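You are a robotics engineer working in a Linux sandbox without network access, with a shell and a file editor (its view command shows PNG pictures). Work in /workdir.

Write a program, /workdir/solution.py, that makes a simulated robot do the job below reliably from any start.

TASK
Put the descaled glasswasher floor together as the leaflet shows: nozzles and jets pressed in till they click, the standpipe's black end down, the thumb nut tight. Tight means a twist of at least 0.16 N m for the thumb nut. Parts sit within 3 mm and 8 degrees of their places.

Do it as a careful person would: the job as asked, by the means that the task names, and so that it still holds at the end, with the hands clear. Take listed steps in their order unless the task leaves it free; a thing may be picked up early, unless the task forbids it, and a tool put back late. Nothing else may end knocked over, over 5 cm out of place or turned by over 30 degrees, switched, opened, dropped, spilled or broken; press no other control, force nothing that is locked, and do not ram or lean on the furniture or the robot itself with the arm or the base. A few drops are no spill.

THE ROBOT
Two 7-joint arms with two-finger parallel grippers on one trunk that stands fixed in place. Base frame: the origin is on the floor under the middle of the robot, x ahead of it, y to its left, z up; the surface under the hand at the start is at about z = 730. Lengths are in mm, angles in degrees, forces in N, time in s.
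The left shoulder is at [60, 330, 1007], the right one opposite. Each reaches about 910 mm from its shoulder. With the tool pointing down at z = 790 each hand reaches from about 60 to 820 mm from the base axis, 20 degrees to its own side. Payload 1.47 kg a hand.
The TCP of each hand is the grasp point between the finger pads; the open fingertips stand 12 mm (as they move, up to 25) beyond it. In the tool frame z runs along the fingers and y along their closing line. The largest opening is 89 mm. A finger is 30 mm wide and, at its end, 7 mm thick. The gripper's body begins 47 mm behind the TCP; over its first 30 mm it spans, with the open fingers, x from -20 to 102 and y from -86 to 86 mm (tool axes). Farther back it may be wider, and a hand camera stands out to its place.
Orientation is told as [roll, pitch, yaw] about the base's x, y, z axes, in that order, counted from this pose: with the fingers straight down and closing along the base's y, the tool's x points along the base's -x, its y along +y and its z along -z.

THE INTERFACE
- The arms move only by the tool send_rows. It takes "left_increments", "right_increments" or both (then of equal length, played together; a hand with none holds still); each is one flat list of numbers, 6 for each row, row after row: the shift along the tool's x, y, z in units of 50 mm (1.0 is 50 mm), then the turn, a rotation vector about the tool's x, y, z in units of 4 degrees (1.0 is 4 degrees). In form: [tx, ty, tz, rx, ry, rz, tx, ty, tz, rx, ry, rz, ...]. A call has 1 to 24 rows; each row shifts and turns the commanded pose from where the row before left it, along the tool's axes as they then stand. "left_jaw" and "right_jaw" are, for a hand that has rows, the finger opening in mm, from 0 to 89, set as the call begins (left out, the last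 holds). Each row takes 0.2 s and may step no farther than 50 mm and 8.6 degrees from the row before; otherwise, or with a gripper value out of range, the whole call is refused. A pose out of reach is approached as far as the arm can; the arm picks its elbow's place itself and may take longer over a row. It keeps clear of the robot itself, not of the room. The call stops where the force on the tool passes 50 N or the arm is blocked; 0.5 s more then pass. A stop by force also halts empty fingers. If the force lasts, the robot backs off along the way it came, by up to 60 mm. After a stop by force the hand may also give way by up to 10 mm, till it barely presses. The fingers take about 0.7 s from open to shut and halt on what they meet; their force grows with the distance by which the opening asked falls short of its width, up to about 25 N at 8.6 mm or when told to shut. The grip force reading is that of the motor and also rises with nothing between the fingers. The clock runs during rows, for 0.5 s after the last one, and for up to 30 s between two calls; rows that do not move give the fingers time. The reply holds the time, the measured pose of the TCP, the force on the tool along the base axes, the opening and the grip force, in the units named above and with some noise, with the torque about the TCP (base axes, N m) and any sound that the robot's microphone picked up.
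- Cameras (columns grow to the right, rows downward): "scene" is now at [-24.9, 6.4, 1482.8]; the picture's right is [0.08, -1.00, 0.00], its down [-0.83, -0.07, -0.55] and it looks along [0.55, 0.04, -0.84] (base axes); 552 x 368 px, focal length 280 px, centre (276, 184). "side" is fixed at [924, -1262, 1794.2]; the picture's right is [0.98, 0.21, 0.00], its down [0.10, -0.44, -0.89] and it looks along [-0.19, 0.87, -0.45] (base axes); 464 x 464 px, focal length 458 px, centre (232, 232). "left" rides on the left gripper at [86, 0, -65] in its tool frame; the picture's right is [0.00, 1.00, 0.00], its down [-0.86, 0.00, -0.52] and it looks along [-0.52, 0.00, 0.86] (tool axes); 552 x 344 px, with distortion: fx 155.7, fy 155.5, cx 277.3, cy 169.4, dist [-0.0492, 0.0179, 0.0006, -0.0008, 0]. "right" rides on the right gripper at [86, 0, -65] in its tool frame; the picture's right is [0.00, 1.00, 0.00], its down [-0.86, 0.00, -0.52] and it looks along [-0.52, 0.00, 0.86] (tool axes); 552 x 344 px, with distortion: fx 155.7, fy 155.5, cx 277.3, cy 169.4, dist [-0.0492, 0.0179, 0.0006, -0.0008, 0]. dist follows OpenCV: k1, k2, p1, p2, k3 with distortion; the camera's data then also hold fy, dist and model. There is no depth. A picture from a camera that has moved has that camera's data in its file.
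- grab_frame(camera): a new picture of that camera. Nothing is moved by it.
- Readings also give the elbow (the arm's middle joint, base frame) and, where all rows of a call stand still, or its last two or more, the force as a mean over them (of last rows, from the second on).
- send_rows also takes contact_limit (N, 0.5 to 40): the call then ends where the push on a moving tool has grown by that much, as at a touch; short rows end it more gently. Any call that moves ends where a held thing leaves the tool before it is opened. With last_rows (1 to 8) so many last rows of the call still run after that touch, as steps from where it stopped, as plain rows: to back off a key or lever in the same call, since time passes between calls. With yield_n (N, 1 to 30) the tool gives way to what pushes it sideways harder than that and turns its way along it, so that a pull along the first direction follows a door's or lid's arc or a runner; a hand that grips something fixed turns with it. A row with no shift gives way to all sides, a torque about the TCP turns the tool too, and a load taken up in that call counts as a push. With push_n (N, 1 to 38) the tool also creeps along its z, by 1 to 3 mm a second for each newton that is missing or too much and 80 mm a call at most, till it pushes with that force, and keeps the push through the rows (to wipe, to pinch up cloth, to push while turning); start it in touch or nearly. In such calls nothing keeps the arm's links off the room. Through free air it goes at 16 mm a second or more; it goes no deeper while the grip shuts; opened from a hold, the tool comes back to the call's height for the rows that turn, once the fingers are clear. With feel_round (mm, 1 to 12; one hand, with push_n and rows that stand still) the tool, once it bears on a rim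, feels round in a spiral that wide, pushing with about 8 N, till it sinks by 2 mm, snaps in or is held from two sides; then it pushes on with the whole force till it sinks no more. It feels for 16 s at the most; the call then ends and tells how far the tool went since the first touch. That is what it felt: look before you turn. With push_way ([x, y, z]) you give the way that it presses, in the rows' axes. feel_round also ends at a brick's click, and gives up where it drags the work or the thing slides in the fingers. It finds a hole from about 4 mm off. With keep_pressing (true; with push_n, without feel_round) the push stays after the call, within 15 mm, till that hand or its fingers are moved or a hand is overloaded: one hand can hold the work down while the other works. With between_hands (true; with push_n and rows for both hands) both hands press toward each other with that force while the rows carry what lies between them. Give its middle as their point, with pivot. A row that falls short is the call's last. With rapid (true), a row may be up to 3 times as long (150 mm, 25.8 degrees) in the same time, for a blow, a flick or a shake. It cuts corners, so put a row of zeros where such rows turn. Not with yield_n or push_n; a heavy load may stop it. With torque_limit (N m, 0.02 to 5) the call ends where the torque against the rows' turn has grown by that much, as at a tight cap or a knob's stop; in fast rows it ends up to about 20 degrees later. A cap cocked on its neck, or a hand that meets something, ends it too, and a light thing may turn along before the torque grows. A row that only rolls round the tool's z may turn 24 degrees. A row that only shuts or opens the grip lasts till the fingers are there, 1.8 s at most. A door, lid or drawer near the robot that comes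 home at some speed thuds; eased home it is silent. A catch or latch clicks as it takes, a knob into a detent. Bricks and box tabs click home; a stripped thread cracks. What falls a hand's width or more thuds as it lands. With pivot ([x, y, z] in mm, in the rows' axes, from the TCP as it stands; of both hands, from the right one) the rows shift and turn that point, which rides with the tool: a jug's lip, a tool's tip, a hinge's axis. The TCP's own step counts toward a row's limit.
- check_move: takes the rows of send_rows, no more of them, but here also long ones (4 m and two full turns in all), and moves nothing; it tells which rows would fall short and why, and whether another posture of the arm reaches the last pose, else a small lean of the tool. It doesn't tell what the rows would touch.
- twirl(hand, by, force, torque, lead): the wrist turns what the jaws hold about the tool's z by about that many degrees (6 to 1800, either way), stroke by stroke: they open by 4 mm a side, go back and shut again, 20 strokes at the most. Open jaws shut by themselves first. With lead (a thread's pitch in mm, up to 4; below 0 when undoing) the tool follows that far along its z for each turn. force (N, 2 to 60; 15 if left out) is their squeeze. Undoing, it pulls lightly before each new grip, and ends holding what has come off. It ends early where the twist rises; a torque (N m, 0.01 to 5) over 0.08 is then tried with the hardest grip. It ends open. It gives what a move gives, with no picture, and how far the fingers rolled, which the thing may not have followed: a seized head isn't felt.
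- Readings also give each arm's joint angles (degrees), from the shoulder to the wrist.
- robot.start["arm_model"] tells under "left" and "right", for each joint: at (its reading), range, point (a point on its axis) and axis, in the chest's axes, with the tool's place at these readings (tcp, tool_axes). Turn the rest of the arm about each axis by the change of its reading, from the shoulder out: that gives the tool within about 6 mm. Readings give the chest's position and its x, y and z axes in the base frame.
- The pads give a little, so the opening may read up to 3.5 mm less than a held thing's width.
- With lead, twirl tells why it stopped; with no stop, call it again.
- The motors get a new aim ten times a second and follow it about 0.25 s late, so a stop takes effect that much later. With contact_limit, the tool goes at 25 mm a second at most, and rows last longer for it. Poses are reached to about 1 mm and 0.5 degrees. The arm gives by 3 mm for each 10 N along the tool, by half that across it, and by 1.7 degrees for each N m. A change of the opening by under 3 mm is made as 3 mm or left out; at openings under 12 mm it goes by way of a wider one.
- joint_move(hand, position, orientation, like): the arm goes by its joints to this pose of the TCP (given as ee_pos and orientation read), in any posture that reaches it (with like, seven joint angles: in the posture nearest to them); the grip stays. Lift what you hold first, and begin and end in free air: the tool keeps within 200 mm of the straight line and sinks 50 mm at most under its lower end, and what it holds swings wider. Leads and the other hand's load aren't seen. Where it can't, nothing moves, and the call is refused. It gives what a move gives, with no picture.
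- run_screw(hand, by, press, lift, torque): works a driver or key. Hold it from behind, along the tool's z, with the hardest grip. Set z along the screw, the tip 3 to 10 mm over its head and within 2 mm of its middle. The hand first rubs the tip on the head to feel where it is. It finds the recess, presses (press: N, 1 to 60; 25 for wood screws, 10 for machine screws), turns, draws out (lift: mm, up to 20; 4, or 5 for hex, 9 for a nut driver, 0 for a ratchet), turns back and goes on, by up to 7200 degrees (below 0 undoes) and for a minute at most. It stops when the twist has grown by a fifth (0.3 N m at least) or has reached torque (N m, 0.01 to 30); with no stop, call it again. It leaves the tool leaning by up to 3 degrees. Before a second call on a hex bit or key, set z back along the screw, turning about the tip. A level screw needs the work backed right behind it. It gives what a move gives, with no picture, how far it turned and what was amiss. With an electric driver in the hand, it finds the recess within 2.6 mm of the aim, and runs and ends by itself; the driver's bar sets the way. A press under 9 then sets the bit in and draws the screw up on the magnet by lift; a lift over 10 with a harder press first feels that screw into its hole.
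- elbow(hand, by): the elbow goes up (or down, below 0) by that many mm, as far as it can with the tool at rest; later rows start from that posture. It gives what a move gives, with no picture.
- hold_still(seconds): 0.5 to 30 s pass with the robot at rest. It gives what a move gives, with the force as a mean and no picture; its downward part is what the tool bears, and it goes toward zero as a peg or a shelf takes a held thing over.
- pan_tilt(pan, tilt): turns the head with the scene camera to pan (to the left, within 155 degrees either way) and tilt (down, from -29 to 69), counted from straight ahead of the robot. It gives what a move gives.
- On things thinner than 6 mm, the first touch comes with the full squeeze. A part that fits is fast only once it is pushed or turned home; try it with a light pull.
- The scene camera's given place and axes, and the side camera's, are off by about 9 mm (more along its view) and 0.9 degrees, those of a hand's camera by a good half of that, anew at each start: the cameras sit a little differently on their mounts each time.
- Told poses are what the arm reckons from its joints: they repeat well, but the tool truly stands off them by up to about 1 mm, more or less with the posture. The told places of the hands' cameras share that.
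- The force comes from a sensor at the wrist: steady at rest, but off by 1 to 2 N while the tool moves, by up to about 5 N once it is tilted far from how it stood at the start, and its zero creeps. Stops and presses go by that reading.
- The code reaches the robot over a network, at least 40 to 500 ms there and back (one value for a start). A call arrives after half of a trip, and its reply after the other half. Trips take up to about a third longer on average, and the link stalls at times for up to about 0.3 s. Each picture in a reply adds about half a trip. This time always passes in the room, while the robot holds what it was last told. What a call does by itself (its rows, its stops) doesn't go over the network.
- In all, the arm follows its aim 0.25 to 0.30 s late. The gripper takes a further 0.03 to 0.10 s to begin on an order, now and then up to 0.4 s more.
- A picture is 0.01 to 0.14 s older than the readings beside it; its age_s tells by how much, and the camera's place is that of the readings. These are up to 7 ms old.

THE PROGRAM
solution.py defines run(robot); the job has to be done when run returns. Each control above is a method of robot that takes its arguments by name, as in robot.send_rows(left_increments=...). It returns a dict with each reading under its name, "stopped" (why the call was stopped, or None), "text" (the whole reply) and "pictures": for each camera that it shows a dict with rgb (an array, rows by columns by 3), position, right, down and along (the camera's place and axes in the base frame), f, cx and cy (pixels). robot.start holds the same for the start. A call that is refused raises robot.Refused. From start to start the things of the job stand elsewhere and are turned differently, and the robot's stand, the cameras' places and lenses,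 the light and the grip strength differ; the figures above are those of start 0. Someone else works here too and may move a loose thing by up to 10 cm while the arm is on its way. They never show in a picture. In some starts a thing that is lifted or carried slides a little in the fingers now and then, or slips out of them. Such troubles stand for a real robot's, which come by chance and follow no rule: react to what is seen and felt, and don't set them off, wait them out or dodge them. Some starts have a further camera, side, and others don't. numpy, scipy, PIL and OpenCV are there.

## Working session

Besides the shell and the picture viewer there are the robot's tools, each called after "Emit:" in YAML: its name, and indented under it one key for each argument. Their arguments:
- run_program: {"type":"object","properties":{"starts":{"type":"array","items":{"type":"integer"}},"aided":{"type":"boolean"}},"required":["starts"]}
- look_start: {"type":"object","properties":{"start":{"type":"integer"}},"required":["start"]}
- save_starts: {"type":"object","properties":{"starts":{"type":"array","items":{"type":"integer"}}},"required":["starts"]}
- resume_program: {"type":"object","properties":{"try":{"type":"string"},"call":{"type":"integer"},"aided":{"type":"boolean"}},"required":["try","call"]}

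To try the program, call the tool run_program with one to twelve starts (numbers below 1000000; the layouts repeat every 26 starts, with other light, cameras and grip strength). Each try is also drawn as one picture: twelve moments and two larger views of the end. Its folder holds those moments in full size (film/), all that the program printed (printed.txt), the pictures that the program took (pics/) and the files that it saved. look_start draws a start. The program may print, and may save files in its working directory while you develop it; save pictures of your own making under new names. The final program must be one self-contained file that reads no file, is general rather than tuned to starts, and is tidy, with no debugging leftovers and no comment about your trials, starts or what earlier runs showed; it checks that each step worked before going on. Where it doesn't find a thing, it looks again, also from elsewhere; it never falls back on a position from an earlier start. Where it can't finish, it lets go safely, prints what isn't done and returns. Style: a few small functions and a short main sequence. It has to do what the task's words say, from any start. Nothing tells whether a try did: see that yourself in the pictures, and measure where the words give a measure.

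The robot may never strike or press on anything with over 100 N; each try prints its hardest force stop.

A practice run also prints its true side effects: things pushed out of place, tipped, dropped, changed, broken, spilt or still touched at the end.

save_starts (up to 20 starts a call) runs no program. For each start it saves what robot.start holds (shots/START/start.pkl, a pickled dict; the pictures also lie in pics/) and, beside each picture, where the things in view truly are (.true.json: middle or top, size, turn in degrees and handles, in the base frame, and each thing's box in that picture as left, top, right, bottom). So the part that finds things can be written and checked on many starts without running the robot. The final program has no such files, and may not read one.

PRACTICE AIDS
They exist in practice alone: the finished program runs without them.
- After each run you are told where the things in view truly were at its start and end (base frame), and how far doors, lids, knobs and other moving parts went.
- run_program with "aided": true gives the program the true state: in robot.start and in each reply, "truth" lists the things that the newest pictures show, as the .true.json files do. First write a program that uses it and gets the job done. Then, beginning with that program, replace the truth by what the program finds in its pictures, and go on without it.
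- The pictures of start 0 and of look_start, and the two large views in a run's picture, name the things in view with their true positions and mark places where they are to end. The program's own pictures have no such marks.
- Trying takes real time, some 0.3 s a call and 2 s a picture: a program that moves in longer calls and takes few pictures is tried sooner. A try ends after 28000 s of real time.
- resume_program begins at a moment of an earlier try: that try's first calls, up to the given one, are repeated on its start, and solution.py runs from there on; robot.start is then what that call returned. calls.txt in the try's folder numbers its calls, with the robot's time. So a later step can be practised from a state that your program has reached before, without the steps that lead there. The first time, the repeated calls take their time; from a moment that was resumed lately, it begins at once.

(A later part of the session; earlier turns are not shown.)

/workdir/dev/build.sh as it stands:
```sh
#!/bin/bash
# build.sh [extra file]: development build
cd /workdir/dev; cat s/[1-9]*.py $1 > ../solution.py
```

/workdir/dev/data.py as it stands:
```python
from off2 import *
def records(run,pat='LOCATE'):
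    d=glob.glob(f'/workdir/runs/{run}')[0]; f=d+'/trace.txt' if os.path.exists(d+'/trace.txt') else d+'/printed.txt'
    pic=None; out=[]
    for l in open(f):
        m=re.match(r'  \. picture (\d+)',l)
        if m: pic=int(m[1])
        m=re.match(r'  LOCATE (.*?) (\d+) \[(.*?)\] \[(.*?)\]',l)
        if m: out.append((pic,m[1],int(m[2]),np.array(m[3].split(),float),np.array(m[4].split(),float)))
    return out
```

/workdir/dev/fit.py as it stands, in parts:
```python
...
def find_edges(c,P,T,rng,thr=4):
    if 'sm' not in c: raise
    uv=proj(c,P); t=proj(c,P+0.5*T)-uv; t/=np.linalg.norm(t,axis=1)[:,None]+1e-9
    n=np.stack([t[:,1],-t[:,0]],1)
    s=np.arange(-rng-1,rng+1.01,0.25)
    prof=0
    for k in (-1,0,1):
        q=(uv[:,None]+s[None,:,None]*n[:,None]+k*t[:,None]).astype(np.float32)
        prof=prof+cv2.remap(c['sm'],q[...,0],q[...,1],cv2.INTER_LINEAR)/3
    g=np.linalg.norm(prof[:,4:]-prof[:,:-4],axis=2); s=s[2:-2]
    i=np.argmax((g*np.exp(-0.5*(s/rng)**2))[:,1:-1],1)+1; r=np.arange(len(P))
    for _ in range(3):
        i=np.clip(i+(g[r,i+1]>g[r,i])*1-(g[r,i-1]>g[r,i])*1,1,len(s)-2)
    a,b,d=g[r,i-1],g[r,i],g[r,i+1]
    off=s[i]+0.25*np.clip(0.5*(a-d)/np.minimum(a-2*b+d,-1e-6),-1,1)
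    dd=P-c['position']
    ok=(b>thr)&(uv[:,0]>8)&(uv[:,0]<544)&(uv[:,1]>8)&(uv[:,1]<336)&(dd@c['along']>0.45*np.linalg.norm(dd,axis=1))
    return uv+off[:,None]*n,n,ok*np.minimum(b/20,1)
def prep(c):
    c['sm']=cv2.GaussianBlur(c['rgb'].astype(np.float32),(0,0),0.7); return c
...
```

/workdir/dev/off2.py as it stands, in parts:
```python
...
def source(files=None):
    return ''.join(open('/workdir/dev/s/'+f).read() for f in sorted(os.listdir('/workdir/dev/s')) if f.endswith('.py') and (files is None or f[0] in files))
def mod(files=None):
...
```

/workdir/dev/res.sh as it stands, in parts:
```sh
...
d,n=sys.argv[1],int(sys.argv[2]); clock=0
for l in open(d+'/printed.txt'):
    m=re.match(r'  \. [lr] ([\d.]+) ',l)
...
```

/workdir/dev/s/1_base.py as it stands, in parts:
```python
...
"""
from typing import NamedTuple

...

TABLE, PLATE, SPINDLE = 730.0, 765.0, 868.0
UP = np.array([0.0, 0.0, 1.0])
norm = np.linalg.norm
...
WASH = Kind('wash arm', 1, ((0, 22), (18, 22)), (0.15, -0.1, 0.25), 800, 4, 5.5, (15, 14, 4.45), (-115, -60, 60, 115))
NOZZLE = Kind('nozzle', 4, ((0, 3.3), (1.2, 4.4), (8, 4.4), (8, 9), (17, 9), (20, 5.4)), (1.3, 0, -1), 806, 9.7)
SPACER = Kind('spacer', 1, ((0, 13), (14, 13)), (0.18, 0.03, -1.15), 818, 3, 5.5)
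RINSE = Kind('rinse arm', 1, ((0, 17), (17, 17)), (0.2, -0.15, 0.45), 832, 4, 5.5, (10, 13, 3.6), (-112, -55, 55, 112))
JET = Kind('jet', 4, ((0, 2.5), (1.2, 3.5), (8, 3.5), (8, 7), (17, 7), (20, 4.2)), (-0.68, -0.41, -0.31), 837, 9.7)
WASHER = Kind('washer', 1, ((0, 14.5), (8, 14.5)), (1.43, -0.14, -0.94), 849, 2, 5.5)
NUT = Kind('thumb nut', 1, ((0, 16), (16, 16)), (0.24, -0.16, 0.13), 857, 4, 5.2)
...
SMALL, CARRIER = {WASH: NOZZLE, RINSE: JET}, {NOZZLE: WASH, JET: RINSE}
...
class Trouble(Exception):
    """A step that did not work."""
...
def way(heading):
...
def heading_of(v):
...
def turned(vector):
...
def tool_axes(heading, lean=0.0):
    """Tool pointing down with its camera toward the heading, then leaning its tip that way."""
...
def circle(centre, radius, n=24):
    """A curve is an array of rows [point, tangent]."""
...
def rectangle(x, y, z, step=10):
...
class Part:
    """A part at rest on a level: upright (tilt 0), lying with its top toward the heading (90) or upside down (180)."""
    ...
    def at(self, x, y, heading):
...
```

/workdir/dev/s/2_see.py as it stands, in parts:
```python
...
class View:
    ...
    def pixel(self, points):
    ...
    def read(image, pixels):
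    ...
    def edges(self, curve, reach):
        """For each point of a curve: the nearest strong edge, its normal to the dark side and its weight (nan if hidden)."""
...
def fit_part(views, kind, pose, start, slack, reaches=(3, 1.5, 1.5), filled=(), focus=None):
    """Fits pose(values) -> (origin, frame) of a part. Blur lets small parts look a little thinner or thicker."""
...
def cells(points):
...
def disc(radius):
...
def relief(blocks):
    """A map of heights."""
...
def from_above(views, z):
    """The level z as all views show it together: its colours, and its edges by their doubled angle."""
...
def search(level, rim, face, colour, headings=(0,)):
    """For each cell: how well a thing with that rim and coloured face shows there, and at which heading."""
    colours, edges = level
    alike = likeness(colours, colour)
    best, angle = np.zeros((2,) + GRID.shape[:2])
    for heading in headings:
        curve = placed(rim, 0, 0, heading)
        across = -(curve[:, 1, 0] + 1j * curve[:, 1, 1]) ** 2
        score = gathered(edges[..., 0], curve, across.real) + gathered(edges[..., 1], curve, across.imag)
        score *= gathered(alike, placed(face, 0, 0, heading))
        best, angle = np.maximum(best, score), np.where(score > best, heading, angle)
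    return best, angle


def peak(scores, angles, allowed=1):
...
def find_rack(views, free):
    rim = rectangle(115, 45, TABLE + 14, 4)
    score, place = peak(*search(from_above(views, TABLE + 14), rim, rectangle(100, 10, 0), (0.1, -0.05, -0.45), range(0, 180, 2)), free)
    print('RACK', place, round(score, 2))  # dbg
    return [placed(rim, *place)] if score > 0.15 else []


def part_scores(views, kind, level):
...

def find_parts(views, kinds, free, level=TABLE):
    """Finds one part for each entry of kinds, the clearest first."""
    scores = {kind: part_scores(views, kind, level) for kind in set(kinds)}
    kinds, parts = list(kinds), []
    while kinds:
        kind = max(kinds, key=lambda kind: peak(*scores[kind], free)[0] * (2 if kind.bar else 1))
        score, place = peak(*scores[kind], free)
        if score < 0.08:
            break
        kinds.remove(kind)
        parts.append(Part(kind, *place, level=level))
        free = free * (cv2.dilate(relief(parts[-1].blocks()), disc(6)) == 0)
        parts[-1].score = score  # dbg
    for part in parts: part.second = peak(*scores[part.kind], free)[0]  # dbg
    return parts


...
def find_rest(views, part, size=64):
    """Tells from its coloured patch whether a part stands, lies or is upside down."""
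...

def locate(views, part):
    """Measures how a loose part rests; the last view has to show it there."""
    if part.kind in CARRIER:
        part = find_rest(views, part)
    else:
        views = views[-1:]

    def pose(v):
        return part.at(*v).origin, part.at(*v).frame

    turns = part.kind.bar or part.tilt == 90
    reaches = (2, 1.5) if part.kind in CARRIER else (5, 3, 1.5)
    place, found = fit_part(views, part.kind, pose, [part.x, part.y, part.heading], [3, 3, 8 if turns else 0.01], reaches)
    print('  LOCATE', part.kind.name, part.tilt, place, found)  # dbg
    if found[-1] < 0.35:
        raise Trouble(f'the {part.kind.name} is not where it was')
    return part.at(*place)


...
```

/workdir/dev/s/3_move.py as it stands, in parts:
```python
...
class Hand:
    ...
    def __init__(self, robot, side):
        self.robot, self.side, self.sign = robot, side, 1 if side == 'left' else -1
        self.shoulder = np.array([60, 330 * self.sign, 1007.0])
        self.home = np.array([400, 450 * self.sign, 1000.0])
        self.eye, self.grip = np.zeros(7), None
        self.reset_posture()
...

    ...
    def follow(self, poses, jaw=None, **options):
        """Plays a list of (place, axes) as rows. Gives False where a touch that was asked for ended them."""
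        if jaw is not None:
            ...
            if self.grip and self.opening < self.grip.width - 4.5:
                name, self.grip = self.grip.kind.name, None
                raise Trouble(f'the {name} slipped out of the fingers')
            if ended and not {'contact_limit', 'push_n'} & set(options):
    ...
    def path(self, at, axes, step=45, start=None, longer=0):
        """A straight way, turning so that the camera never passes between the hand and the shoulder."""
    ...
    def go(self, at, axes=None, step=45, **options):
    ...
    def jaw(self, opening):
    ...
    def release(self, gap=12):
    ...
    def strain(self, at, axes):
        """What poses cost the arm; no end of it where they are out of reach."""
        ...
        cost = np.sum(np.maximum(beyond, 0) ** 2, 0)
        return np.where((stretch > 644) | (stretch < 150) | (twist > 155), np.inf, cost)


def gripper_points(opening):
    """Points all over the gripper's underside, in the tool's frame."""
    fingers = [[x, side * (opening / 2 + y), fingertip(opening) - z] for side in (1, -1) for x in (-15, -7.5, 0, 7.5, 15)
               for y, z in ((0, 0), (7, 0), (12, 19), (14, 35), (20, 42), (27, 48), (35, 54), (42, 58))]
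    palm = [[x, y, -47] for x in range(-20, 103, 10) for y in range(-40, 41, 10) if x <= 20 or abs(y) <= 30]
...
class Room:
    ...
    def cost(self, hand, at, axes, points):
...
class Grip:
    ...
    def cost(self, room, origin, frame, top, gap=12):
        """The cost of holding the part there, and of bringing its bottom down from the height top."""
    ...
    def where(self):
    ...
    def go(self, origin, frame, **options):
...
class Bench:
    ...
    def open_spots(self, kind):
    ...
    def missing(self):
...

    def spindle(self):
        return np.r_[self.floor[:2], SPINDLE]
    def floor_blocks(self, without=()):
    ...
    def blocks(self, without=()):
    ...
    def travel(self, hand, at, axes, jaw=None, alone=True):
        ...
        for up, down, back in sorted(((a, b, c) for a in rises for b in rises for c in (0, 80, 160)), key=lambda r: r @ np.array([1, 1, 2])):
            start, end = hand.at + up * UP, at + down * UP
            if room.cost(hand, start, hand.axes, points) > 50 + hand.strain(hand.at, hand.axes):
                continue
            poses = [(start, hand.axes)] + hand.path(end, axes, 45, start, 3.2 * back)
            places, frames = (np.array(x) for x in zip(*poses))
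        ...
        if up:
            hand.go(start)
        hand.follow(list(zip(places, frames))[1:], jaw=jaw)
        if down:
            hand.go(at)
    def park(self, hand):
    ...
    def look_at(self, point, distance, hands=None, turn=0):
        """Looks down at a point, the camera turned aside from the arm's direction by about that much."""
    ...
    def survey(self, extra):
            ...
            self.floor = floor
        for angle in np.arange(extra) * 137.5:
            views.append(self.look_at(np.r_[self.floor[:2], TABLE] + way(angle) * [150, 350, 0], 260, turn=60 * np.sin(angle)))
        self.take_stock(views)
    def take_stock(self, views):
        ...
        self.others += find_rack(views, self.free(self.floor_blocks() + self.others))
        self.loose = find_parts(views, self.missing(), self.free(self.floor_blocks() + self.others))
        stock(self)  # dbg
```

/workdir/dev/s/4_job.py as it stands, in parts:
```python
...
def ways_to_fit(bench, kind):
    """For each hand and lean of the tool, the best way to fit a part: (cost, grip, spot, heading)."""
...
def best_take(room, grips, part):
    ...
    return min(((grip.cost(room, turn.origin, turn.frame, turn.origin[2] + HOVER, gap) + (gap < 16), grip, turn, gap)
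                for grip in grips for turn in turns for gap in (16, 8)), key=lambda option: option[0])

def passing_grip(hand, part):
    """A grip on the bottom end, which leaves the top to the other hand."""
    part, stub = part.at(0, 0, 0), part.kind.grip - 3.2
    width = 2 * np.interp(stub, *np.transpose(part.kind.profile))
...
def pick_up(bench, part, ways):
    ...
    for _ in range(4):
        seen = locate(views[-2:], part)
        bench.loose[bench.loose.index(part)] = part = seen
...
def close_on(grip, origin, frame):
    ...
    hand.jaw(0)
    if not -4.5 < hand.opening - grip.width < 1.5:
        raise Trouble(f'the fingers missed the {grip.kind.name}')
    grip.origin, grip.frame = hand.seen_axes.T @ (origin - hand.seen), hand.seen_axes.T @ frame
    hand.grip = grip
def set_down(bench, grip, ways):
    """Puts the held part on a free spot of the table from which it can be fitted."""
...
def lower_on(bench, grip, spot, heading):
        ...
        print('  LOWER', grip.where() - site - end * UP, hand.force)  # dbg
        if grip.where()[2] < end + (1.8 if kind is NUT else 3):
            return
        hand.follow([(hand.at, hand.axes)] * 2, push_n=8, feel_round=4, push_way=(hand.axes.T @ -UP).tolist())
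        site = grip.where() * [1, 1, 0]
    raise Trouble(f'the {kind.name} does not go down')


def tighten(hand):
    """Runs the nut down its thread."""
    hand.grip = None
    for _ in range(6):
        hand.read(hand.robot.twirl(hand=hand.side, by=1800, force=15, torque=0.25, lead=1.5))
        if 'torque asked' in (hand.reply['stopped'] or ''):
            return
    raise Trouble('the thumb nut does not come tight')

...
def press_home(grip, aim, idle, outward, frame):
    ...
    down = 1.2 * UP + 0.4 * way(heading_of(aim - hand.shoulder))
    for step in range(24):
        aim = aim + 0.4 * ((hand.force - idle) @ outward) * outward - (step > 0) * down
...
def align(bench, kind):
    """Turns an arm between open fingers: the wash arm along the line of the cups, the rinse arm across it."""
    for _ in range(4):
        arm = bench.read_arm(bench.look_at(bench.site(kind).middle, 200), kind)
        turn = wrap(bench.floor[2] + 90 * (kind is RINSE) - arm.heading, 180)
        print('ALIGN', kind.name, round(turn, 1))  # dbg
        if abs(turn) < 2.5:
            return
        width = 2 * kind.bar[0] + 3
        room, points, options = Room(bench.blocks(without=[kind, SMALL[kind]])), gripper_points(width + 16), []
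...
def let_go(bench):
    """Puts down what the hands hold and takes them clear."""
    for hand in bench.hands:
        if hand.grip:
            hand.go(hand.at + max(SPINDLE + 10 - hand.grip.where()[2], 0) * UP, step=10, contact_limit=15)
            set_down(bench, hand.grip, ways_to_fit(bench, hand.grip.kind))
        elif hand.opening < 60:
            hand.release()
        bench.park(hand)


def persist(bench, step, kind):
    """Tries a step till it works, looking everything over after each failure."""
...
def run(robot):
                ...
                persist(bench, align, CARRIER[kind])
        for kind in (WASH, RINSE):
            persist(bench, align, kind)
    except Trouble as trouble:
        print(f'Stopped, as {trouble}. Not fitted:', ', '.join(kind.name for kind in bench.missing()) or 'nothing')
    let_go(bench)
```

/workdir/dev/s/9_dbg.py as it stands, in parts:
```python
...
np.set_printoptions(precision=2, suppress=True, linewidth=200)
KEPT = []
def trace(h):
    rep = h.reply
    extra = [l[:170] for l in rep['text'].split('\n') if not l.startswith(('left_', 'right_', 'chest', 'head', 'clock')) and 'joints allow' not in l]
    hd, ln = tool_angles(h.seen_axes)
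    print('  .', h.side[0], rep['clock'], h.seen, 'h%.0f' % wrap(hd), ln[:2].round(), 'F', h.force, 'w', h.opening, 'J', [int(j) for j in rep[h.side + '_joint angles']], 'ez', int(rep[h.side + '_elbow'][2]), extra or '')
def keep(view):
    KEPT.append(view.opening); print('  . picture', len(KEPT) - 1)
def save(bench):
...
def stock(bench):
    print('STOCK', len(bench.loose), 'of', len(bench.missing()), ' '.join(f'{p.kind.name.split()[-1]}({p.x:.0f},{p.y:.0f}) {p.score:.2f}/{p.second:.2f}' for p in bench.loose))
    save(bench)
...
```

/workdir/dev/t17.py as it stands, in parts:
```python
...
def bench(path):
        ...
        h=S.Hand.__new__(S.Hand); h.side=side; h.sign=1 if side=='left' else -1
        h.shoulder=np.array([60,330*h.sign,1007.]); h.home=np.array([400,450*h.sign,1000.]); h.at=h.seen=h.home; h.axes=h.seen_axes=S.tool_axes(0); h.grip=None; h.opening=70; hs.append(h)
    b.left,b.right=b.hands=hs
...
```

```bash
cd /workdir/dev; cp -r s s_028; cat > /tmp/ed.py <<'P'
import sys
def sub(f, a, b, n=1):
    p='/workdir/dev/s/'+f; s=open(p).read()
    assert s.count(a)>=1, ('missing', f, a[:70])
    assert n is None or s.count(a)==n, ('count', s.count(a), f, a[:70])
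    open(p,'w').write(s.replace(a,b))
B,SEE,M,J,D='1_base.py','2_see.py','3_move.py','4_job.py','9_dbg.py'
P
cp /tmp/ed.py ed.py; python3 - <<'P'
from ed import *
sub(B,"TABLE, PLATE, SPINDLE = 730.0, 765.0, 868.0","TABLE, RACK, PLATE, SPINDLE = 730.0, 744.0, 765.0, 868.0")
sub(B,"(1.3, 0, -1), 806, 9.7)","(1.3, 0, -1), 806, 10.3)")
sub(B,"(-0.68, -0.41, -0.31), 837, 9.7)","(-0.68, -0.41, -0.31), 837, 10.9)")
sub(J,"part, stub = part.at(0, 0, 0), part.kind.grip - 3.2","part, stub = part.at(0, 0, 0), 0.6 * part.kind.grip")
sub(J,"for gap in (16, 8))","for gap in (16, 10))")
sub(SEE,"rim = rectangle(115, 45, TABLE + 14, 4)","rim = rectangle(115, 45, RACK, 4)")
sub(SEE,"from_above(views, TABLE + 14)","from_above(views, RACK)")
sub(SEE,'''def find_parts(views, kinds, free, level=TABLE):
    """Finds one part for each entry of kinds, the clearest first."""
    scores = {kind: part_scores(views, kind, level) for kind in set(kinds)}
    kinds, parts = list(kinds), []
    while kinds:
        kind = max(kinds, key=lambda kind: peak(*scores[kind], free)[0] * (2 if kind.bar else 1))
        score, place = peak(*scores[kind], free)
        if score < 0.08:
            break
        kinds.remove(kind)
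        parts.append(Part(kind, *place, level=level))
        free = free * (cv2.dilate(relief(parts[-1].blocks()), disc(6)) == 0)
        parts[-1].score = score  # dbg
    for part in parts: part.second = peak(*scores[part.kind], free)[0]  # dbg
    return parts
''','''def find_parts(views, kinds, levels, fallen):
    """Finds one part for each entry of kinds, the clearest first. Kinds that fell are sought above the table, too."""
    scores = {(kind, level): part_scores(views, kind, level) * room for kind in set(kinds)
              for level, room in levels.items() if level == TABLE or kind in fallen}
    kinds, parts, free = list(kinds), [], 1
    while kinds:
        kind, level = max((key for key in scores if key[0] in kinds), key=lambda key: peak(*scores[key], free)[0] * (2 if key[0].bar else 1))
        score, place = peak(*scores[kind, level], free)
        if score < 0.08:
            break
        kinds.remove(kind)
        parts.append(Part(kind, *place, level=level))
        free = free * (cv2.dilate(relief(parts[-1].blocks()), disc(6)) == 0)
        parts[-1].score = score  # dbg
    for part in parts: part.second = peak(*scores[part.kind, TABLE], free)[0]  # dbg
    return parts
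''')
sub(SEE,'''def locate(views, part):
    """Measures how a loose part rests; the last view has to show it there."""
    if part.kind in CARRIER:
        part = find_rest(views, part)
    else:
        views = views[-1:]

    def pose(v):
        return part.at(*v).origin, part.at(*v).frame

    turns = part.kind.bar or part.tilt == 90
    reaches = (2, 1.5) if part.kind in CARRIER else (5, 3, 1.5)
    place, found = fit_part(views, part.kind, pose, [part.x, part.y, part.heading], [3, 3, 8 if turns else 0.01], reaches)
    print('  LOCATE', part.kind.name, part.tilt, place, found)  # dbg
    if found[-1] < 0.35:
        raise Trouble(f'the {part.kind.name} is not where it was')
    return part.at(*place)
''','''def refine(views, part, reaches):
    """Fits a resting part to the edges. Gives it with the share of its outline that the last view shows."""
    def pose(v):
        return part.at(*v).origin, part.at(*v).frame

    turns = part.kind.bar or part.tilt == 90
    place, found = fit_part(views, part.kind, pose, [part.x, part.y, part.heading], [3, 3, 8 if turns else 0.01], reaches)
    return part.at(*place), found[-1]


def shows_bore(view, part):
    """The head of a nozzle or jet has a dark bore; its stem has none."""
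    part, _ = refine([view], Part(part.kind, part.x, part.y, level=part.level), (2, 1.5))
    middle, ring = (view.read(view.rgb.max(2), view.pixel(circle(part.origin + part.length * UP, radius, 16)[:, 0]))
                    for radius in (np.linspace(0, 1.4, 16)[:, None], part.radius / 2))
    print('  BORE', round(float(middle.min() / np.median(ring)), 2))  # dbg
    return middle.min() < 0.88 * np.median(ring)


def locate(views, part):
    """Measures how a loose part rests; the last view has to show it there."""
    if part.kind in CARRIER:
        part = find_rest(views, part)
        if part.tilt != 90:
            part = Part(part.kind, part.x, part.y, 0, 0 if shows_bore(views[-1], part) else 180, part.level)
        part, found = refine(views, part, (2, 1.5))
    else:
        part, found = refine(views[-1:], part, (5, 3, 1.5))
    print('  LOCATE', part.kind.name, part.tilt, np.array([part.x, part.y, part.heading]), np.array([found]), part.level)  # dbg
    if found < 0.35:
        raise Trouble(f'the {part.kind.name} is not where it was')
    return part
''')
sub(J,"seen = locate(views[-2:], part)","seen = locate(views[:1] + views[1:][-1:], part)")
# hands
sub(M,"self.eye, self.grip = np.zeros(7), None","self.eye, self.grip, self.fallen = np.zeros(7), None, {}")
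sub(M,'''                name, self.grip = self.grip.kind.name, None
                raise Trouble(f'the {name} slipped out of the fingers')''','''                kind = self.grip.kind
                self.fallen[kind], self.grip = self.grip.where(), None
                raise Trouble(f'the {kind.name} slipped out of the fingers')''')
sub(M,'''        return np.where((stretch > 644) | (stretch < 150) | (twist > 155), np.inf, cost)
''','''        return np.where((stretch > 644) | (stretch < 150) | (twist > 155), np.inf, cost)

    def within_reach(self, at, axes):
        """The place, drawn toward the shoulder as far as it takes to reach it."""
        places = at - np.arange(0, 60, 2)[:, None] * way(heading_of(at - self.shoulder))
        return places[np.isfinite(self.strain(places, np.array(30 * [axes]))).argmax()]
''')
sub(M,'''            start, end = hand.at + up * UP, at + down * UP
            if room.cost(hand, start, hand.axes, points) > 50 + hand.strain(hand.at, hand.axes):
                continue
''','''            start, end = hand.within_reach(hand.at + up * UP, hand.axes), at + down * UP
            if up and room.cost(hand, start, hand.axes, points) > 50:
                continue
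''')
sub(M,'''        if up:
            hand.go(start)
''','''        if up:
            hand.follow([(hand.at + 15 * UP, hand.axes)] + hand.path(start, hand.axes, start=hand.at + 15 * UP))
''')
sub(M,'''        self.loose = find_parts(views, self.missing(), self.free(self.floor_blocks() + self.others))
''','''        blocks = self.floor_blocks() + self.others
        levels = {level: cv2.erode(np.uint8(relief(blocks) == level), disc(4)) for level in (RACK, PLATE)}
        self.loose = find_parts(views, self.missing(), {TABLE: self.free(blocks), **levels}, self.fallen())
''')
sub(M,'''    def spindle(self):''','''    def fallen(self):
        """Where parts that are still missing have left the fingers."""
        return {kind: place for hand in self.hands for kind, place in hand.fallen.items() if self.open_spots(kind)}

    def spindle(self):''')
sub(M,'''        for angle in np.arange(extra) * 137.5:
''','''        for place in self.fallen().values():
            views += [self.look_at(np.r_[place[:2], TABLE + 20], 230, turn=turn) for turn in (70, -70)]
        for angle in np.arange(extra) * 137.5:
''')
sub(J,'''    if not -4.5 < hand.opening - grip.width < 1.5:
''','''    if not -4.5 < hand.opening - grip.width < 1.5:
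        hand.jaw(max(hand.opening, grip.width) + 10)
''')
sub(J,"for step in range(24):","for step in range(36):")
sub(J,'''        if grip.where()[2] < end + (1.8 if kind is NUT else 3):
            return
        hand.follow([(hand.at, hand.axes)] * 2, push_n=8, feel_round=4, push_way=(hand.axes.T @ -UP).tolist())
''','''        if grip.where()[2] < end + (1.8 if kind is NUT else 3):
            return
        felt = not hand.follow([(hand.at, hand.axes)] * 2, push_n=8, feel_round=4, push_way=(hand.axes.T @ -UP).tolist())
        if kind is NUT and felt and grip.where()[2] < end + 3:
            return
''')
sub(J,'''    hand.grip = None
    for _ in range(6):
        hand.read(hand.robot.twirl(hand=hand.side, by=1800, force=15, torque=0.25, lead=1.5))
        if 'torque asked' in (hand.reply['stopped'] or ''):
            return
''','''    hand.grip, top = None, hand.seen[2]
    for _ in range(5):
        hand.read(hand.robot.twirl(hand=hand.side, by=1800, force=15, torque=0.25, lead=1.5))
        if 'torque asked' in (hand.reply['stopped'] or '') and hand.seen[2] < top - 4:
            return
''')
sub(J,'''    """Turns an arm between open fingers: the wash arm along the line of the cups, the rinse arm across it."""
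    for _ in range(4):
''','''    """Turns the wash arm along the line of the cups, or the rinse arm across it. Gives whether it had to be turned."""
    for attempt in range(4):
''')
sub(J,'''        if abs(turn) < 2.5:
            return
''','''        if abs(turn) < 2.5:
            return attempt > 0
''')
sub(J,'''    for hand in bench.hands:
        if hand.grip:
            hand.go(hand.at + max(SPINDLE + 10 - hand.grip.where()[2], 0) * UP, step=10, contact_limit=15)
            set_down(bench, hand.grip, ways_to_fit(bench, hand.grip.kind))
        elif hand.opening < 60:
            hand.release()
        bench.park(hand)
''','''    for hand in sorted(bench.hands, key=lambda hand: hand.grip is not None):
        if hand.grip:
            hand.go(hand.at + max(SPINDLE + 10 - hand.grip.where()[2], 0) * UP, step=10, contact_limit=15)
            set_down(bench, hand.grip, ways_to_fit(bench, hand.grip.kind))
        elif norm(hand.at - hand.home) > 20:
            hand.go(hand.at - 40 * hand.axes[:, 2], step=10, contact_limit=8)
        bench.park(hand)
''')
sub(J,'''        for kind in (WASH, RINSE):
            persist(bench, align, kind)
    except Trouble as trouble:
        print(f'Stopped, as {trouble}. Not fitted:', ', '.join(kind.name for kind in bench.missing()) or 'nothing')
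    let_go(bench)
''','''        for _ in range(3):
            if not any([persist(bench, align, kind) for kind in (WASH, RINSE)]):
                break
    except Trouble as trouble:
        print(f'Stopped, as {trouble}. Not fitted:', ', '.join(kind.name for kind in bench.missing()) or 'nothing')
    with suppress(Trouble, robot.Refused):
        let_go(bench)
''')
sub(B,"from typing import NamedTuple","from contextlib import suppress\nfrom typing import NamedTuple")
sub(D,"KEPT = []\n",'''KEPT = []
import builtins
TRACE = []
def print(*a):
    if not TRACE: TRACE.append(open('trace.txt', 'w', buffering=1))
    builtins.print(*a, file=TRACE[0])
    if str(a[0]).startswith(('Trying', 'Stopped')): builtins.print(*a)
''')
sub(D,"{p.x:.0f},{p.y:.0f})","{p.x:.0f},{p.y:.0f}{'' if p.level == TABLE else '@%d' % p.level})".replace("''",'""').replace("'@%d'",'"@%d"'))
P
sed -i "s#open(d+'/printed.txt')#open(d+('/trace.txt' if os.path.exists(d+'/trace.txt') else '/printed.txt'))#" off2.py
sed -i "s#d+'/printed.txt'#d+'/trace.txt'#" res.sh; sed -i 's#printed.txt#trace.txt#' show.sh
sed -i 's/h.grip=None;/h.grip=None; h.fallen={};/' t17.py
./build.sh; python3 -c "import ast;ast.parse(open('../solution.py').read())"; cat > t21.py <<'P'
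from data import *
S=mod(); S.print=lambda *a: o.append(a[1]) if a[0]=='  BORE' else None
for run in ['027_start3']+['028_start%d'%s for s in(0,2,5,7,8,10,11)]:
    R=[r for r in records(run) if r[1] in('nozzle','jet') and r[2]!=90]
    H,V,st=views(S,run,[r[0] for r in R]); o=[]
    for r,v in zip(R,V):
        o.append('%s%d:%d'%(r[1][0],r[0],r[2])); S.shows_bore(v,S.Part(S.NOZZLE if r[1]=='nozzle' else S.JET,*r[3]))
    print(run,*o)
P
python3 t21.py
```

```text
027_start3 n35:0 0.59 n36:0 0.77 n39:0 0.53 n40:0 0.71 n43:0 0.52 n44:0 0.55 n47:0 0.54 n48:0 0.63
028_start0 n35:0 0.48 n36:0 0.54 n39:0 0.49 n40:0 0.53 n43:0 1.19 n44:180 1.0 n45:0 1.01 n46:0 1.07 n53:0 1.14 n54:180 1.02 n55:0 1.01 n56:0 1.07 n71:0 1.15 n72:180 1.0 n73:180 1.05 n77:0 0.45 n78:0 0.54
028_start2 n42:0 0.28 n43:0 0.37 n48:0 0.31 n49:0 0.37 n52:0 0.32 n53:0 0.33 n56:0 0.3 n57:0 0.31 j90:0 0.52 j91:0 0.65 j109:0 0.57 j110:0 0.62
028_start5 n35:0 0.43 n36:0 0.46 n39:0 0.46 n40:0 0.51 n43:0 0.41 n44:0 0.45 n47:0 0.43 n48:0 0.52
028_start7 n42:0 0.41 n43:0 0.42 n46:0 0.35 n47:0 0.41 n50:0 0.36 n51:0 0.4
028_start8 n35:0 0.52 n36:0 0.57 n39:0 0.51 n40:0 0.61 n43:0 0.54 n44:0 0.58 n47:0 0.77 n48:0 0.53
028_start10 n35:0 0.37 n36:0 0.36 n39:0 0.35 n40:0 0.37 n43:0 0.41 n44:0 0.35 n49:0 0.37 n50:0 0.4
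028_start11 n49:0 0.31 n50:0 0.29 n53:0 0.33 n54:0 0.31 n57:0 1.11 n58:180 1.05 n59:180 1.03
```

```bash
cd /workdir/dev; python3 - <<'P'
from ed import *
sub(SEE,"    return best, angle\n","    return np.array([best, angle])\n")
P
./build.sh; cat > t22.py <<'P'
from t17 import *
b=bench('/workdir/runs/028_start1/state4.pkl'); S.print=print; S.save=lambda b:None
H,V,st=views(S,'028_start1',range(28,34))
b.right.fallen={S.LID:np.array([631,-28,860.])}
t=time.time(); b.take_stock(V); print(time.time()-t)
print(b.left.within_reach(np.array([705,-71,943.]),S.tool_axes(12,20)), b.left.within_reach(np.array([505,71,943.]),S.tool_axes(12,20)))
P
python3 t22.py; grep -A30 "^== 1$" ../alltruth.txt | head -0
```

```text
LEAF [838. 174. -13.] 0.44
RACK [530. 296. 178.] 0.32
STOCK 15 of 15 nozzle(488,514) 0.84/0.11 arm(650,332) 0.41/0.29 nut(556,-332) 0.68/0.24 arm(646,260) 0.33/0.24 lid(658,-72@765) 0.66/0.03 spacer(774,-134) 0.62/0.18 washer(764,-424) 0.60/0.06 jet(532,496) 0.52/0.08 nozzle(862,410) 0.50/0.11 bush(432,-98) 0.50/0.07 jet(682,540) 0.38/0.08 jet(618,566) 0.38/0.08 nozzle(760,450) 0.37/0.11 nozzle(740,538) 0.35/0.11 jet(580,370) 0.35/0.08
14.715946912765503
[703.3  -69.94 943.  ] [505.  71. 943.]
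```

```bash
cd /workdir/dev; for s in 027_start3 028_start{0,1,2,5,7,8,10,11}; do echo $s $(grep -E "^RACK" ../runs/$s/printed.txt | tr -s ' '); done; grep STOCK ../runs/028_start1/printed.txt | cut -c1-260; python3 sh.py 028_start1:28,29,30,33
```

```text
027_start3 RACK [562. 436. 0.] 0.5 RACK [562. 432. 178.] 0.4
028_start0 RACK [468. 430. 2.] 0.52 RACK [468. 430. 2.] 0.44 RACK [468. 430. 2.] 0.47
028_start1 RACK [610. 434. 0.] 0.47 RACK [530. 296. 178.] 0.32 RACK [608. 434. 0.] 0.37 RACK [610. 434. 0.] 0.47 RACK [610. 434. 0.] 0.43 RACK [608. 434. 0.] 0.49
028_start2 RACK [610. 386. 0.] 0.52 RACK [608. 386. 0.] 0.42 RACK [608. 386. 0.] 0.44 RACK [610. 386. 0.] 0.43
028_start5 RACK [610. 436. 0.] 0.52
028_start7 RACK [610. 384. 0.] 0.54 RACK [608. 384. 0.] 0.45
028_start8 RACK [658. 434. 0.] 0.45 RACK [660. 428. 178.] 0.33
028_start10 RACK [610. 334. 0.] 0.66 RACK [612. 334. 0.] 0.61
028_start11 RACK [612. 276. 0.] 0.68 RACK [610. 276. 0.] 0.64
STOCK 19 of 19 arm(616,332) 0.67/0.20 arm(576,264) 0.64/0.22 standpipe(676,-452) 0.82/0.20 cup(600,-166) 0.74/0.20 nozzle(488,514) 0.72/0.18 nut(556,-332) 0.72/0.44 bush(432,-98) 0.69/0.08 cup(514,-178) 0.67/0.20 spacer(774,-134) 0.62/0.16 washer(764,-424) 0.5
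STOCK 14 of 15 nozzle(488,514) 0.84/0.11 arm(650,332) 0.41/0.29 nut(556,-332) 0.68/0.24 arm(646,260) 0.33/0.24 spacer(774,-134) 0.62/0.18 washer(764,-424) 0.60/0.06 jet(532,496) 0.52/0.08 nozzle(862,410) 0.50/0.11 bush(432,-98) 0.50/0.07 jet(682,540) 0.38/0.08
STOCK 14 of 15 arm(616,332) 0.70/0.18 arm(576,262) 0.67/0.22 nozzle(488,514) 0.84/0.08 spacer(774,-134) 0.70/0.09 nut(556,-332) 0.69/0.11 washer(764,-424) 0.55/0.02 jet(532,496) 0.49/0.08 bush(432,-98) 0.46/0.08 jet(616,564) 0.38/0.08 jet(578,370) 0.37/0.08 no
STOCK 14 of 15 arm(616,332) 0.71/0.19 arm(576,262) 0.66/0.23 nozzle(488,514) 0.79/0.17 nut(556,-332) 0.77/0.16 spacer(774,-134) 0.64/0.08 bush(432,-98) 0.57/0.07 washer(764,-426) 0.53/0.03 jet(532,496) 0.52/0.02 jet(578,372) 0.48/0.02 nozzle(860,412) 0.40/0.17
STOCK 14 of 15 arm(616,332) 0.70/0.18 arm(576,262) 0.67/0.22 nozzle(488,514) 0.85/0.03 spacer(774,-134) 0.78/0.10 nut(556,-332) 0.77/0.18 washer(766,-424) 0.54/0.01 bush(432,-98) 0.48/0.06 jet(532,496) 0.47/0.04 jet(578,370) 0.42/0.04 nozzle(860,412) 0.41/0.03
STOCK 14 of 15 arm(616,332) 0.70/0.18 arm(576,262) 0.66/0.22 nut(556,-332) 0.84/0.13 nozzle(488,516) 0.76/0.09 spacer(774,-134) 0.76/0.09 bush(432,-98) 0.56/0.07 washer(766,-424) 0.52/0.01 jet(530,496) 0.48/0.05 nozzle(860,412) 0.44/0.09 jet(578,372) 0.43/0.05
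```

View /tmp/a.png

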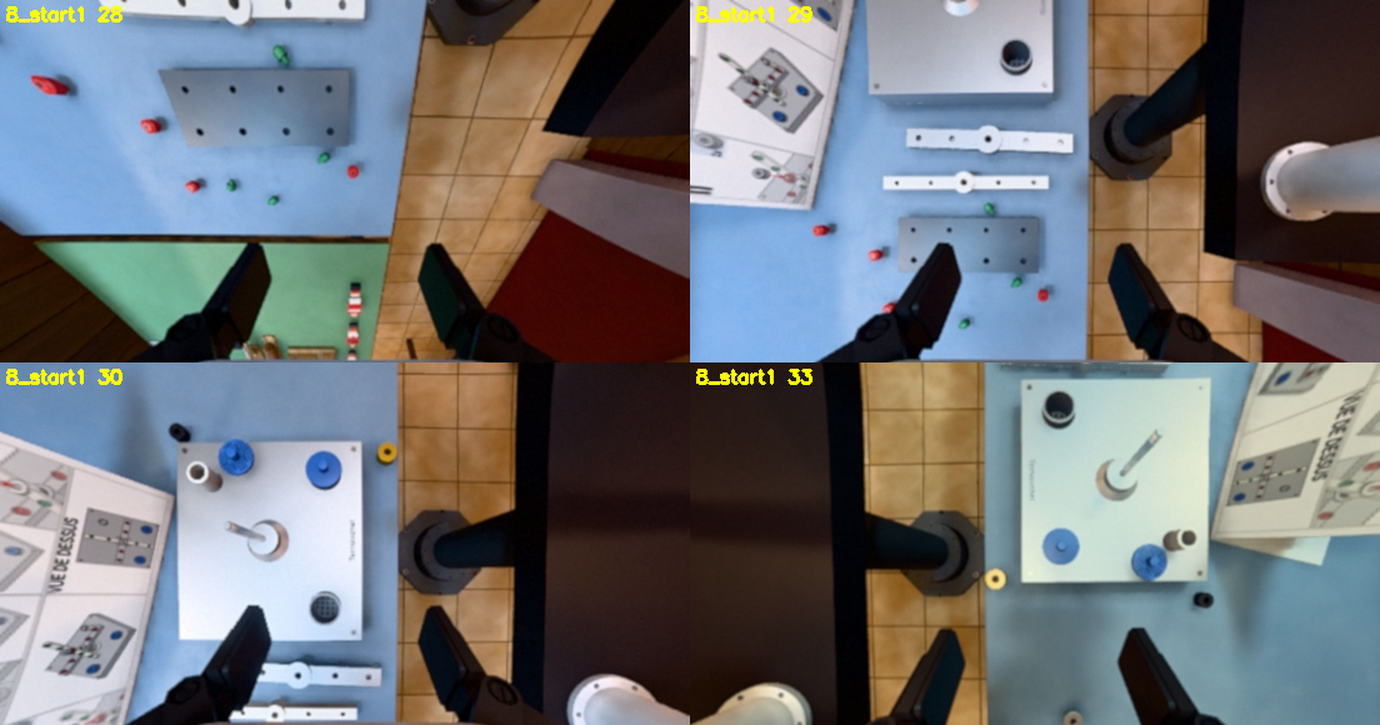

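```bash
cd /workdir/dev; cat > t23.py <<'P'
from t17 import *
S.print=lambda *a:None
sets=[('028_start1',range(28,34)),('028_start1',range(0,6)),('028_start8',range(0,6)),('028_start0',range(0,6)),('028_start2',range(0,6)),('027_start3',range(0,6)),('028_start11',range(0,6))]
for run,idx in sets:
    H,V,st=views(S,run,idx); L=S.from_above(V,S.RACK); o=[]
    for rim in (S.rectangle(115,45,0,4), np.vstack([S.rectangle(115,45,0,4)]+[S.circle([x,y,0],4.5,10) for x in(-90,-30,30,90) for y in(-25,25)])):
      for face in (S.rectangle(100,10,0),):
        sc=S.search(L,rim,face,(0.1,-0.05,-0.45),range(0,180,2)); s,p=S.peak(*sc)
        far=np.linalg.norm(S.GRID-p[:2],axis=2)>70
        o.append('%s %.2f/%.2f'%(p,s,S.peak(*sc,far)[0]))
    c=S.cells(np.array([p[0],p[1]])); print(run,*o,L[0][c[0]-20:c[0]+20,c[1]-3:c[1]+3].reshape(-1,3).mean(0))
P
python3 t23.py
```

```text
028_start1 [530. 296. 178.] 0.32/0.29 [610. 434.   0.] 0.42/0.21 [ 0.05 -0.01 -0.13]
028_start1 [610. 434.   0.] 0.33/0.32 [610. 434.   0.] 0.46/0.21 [ 0.04 -0.01 -0.14]
028_start8 [580. 288. 178.] 0.31/0.30 [660. 434.   0.] 0.40/0.21 [ 0.05 -0.01 -0.11]
028_start0 [468. 430.   2.] 0.44/0.33 [468. 430.   2.] 0.49/0.22 [ 0.18 -0.04 -0.69]
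028_start2 [610. 386.   0.] 0.45/0.34 [610. 386.   0.] 0.57/0.23 [ 0.07 -0.01 -0.27]
027_start3 [562. 432. 178.] 0.38/0.31 [562. 436.   0.] 0.47/0.21 [ 0.07  0.02 -0.3 ]
028_start11 [610. 276.   0.] 0.67/0.43 [612. 276.   0.] 0.72/0.29 [ 0.08  0.   -0.44]
```

```bash
cd /workdir/dev; python3 - <<'P'
from ed import *
sub(SEE,'''    score, place = peak(*search(from_above(views, RACK), rim, rectangle(100, 10, 0), (0.1, -0.05, -0.45), range(0, 180, 2)), free)
''','''    edges = np.vstack([rim] + [circle([x, y, 0], 4.5, 10) for x in (-90, -30, 30, 90) for y in (-25, 25)])
    score, place = peak(*search(from_above(views, RACK), edges, rectangle(100, 10, 0), (0.08, -0.02, -0.3), range(0, 180, 2)), free)
''')
P
./build.sh; python3 t22.py
```

```text
LEAF [838. 174. -13.] 0.44
RACK [610. 434.   0.] 0.46
STOCK 15 of 15 arm(616,330) 0.68/0.29 arm(576,262) 0.65/0.24 nozzle(488,514) 0.84/0.11 nut(556,-332) 0.68/0.17 lid(658,-72@765) 0.66/0.03 spacer(774,-134) 0.62/0.14 washer(764,-424) 0.60/0.06 jet(532,496) 0.52/0.08 nozzle(862,410) 0.50/0.11 bush(432,-98) 0.50/0.07 jet(682,540) 0.38/0.08 jet(618,566) 0.38/0.08 nozzle(760,450) 0.37/0.11 nozzle(740,538) 0.35/0.11 jet(580,370) 0.35/0.08
15.452611207962036
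[703.3  -69.94 943.  ] [505.  71. 943.]
```

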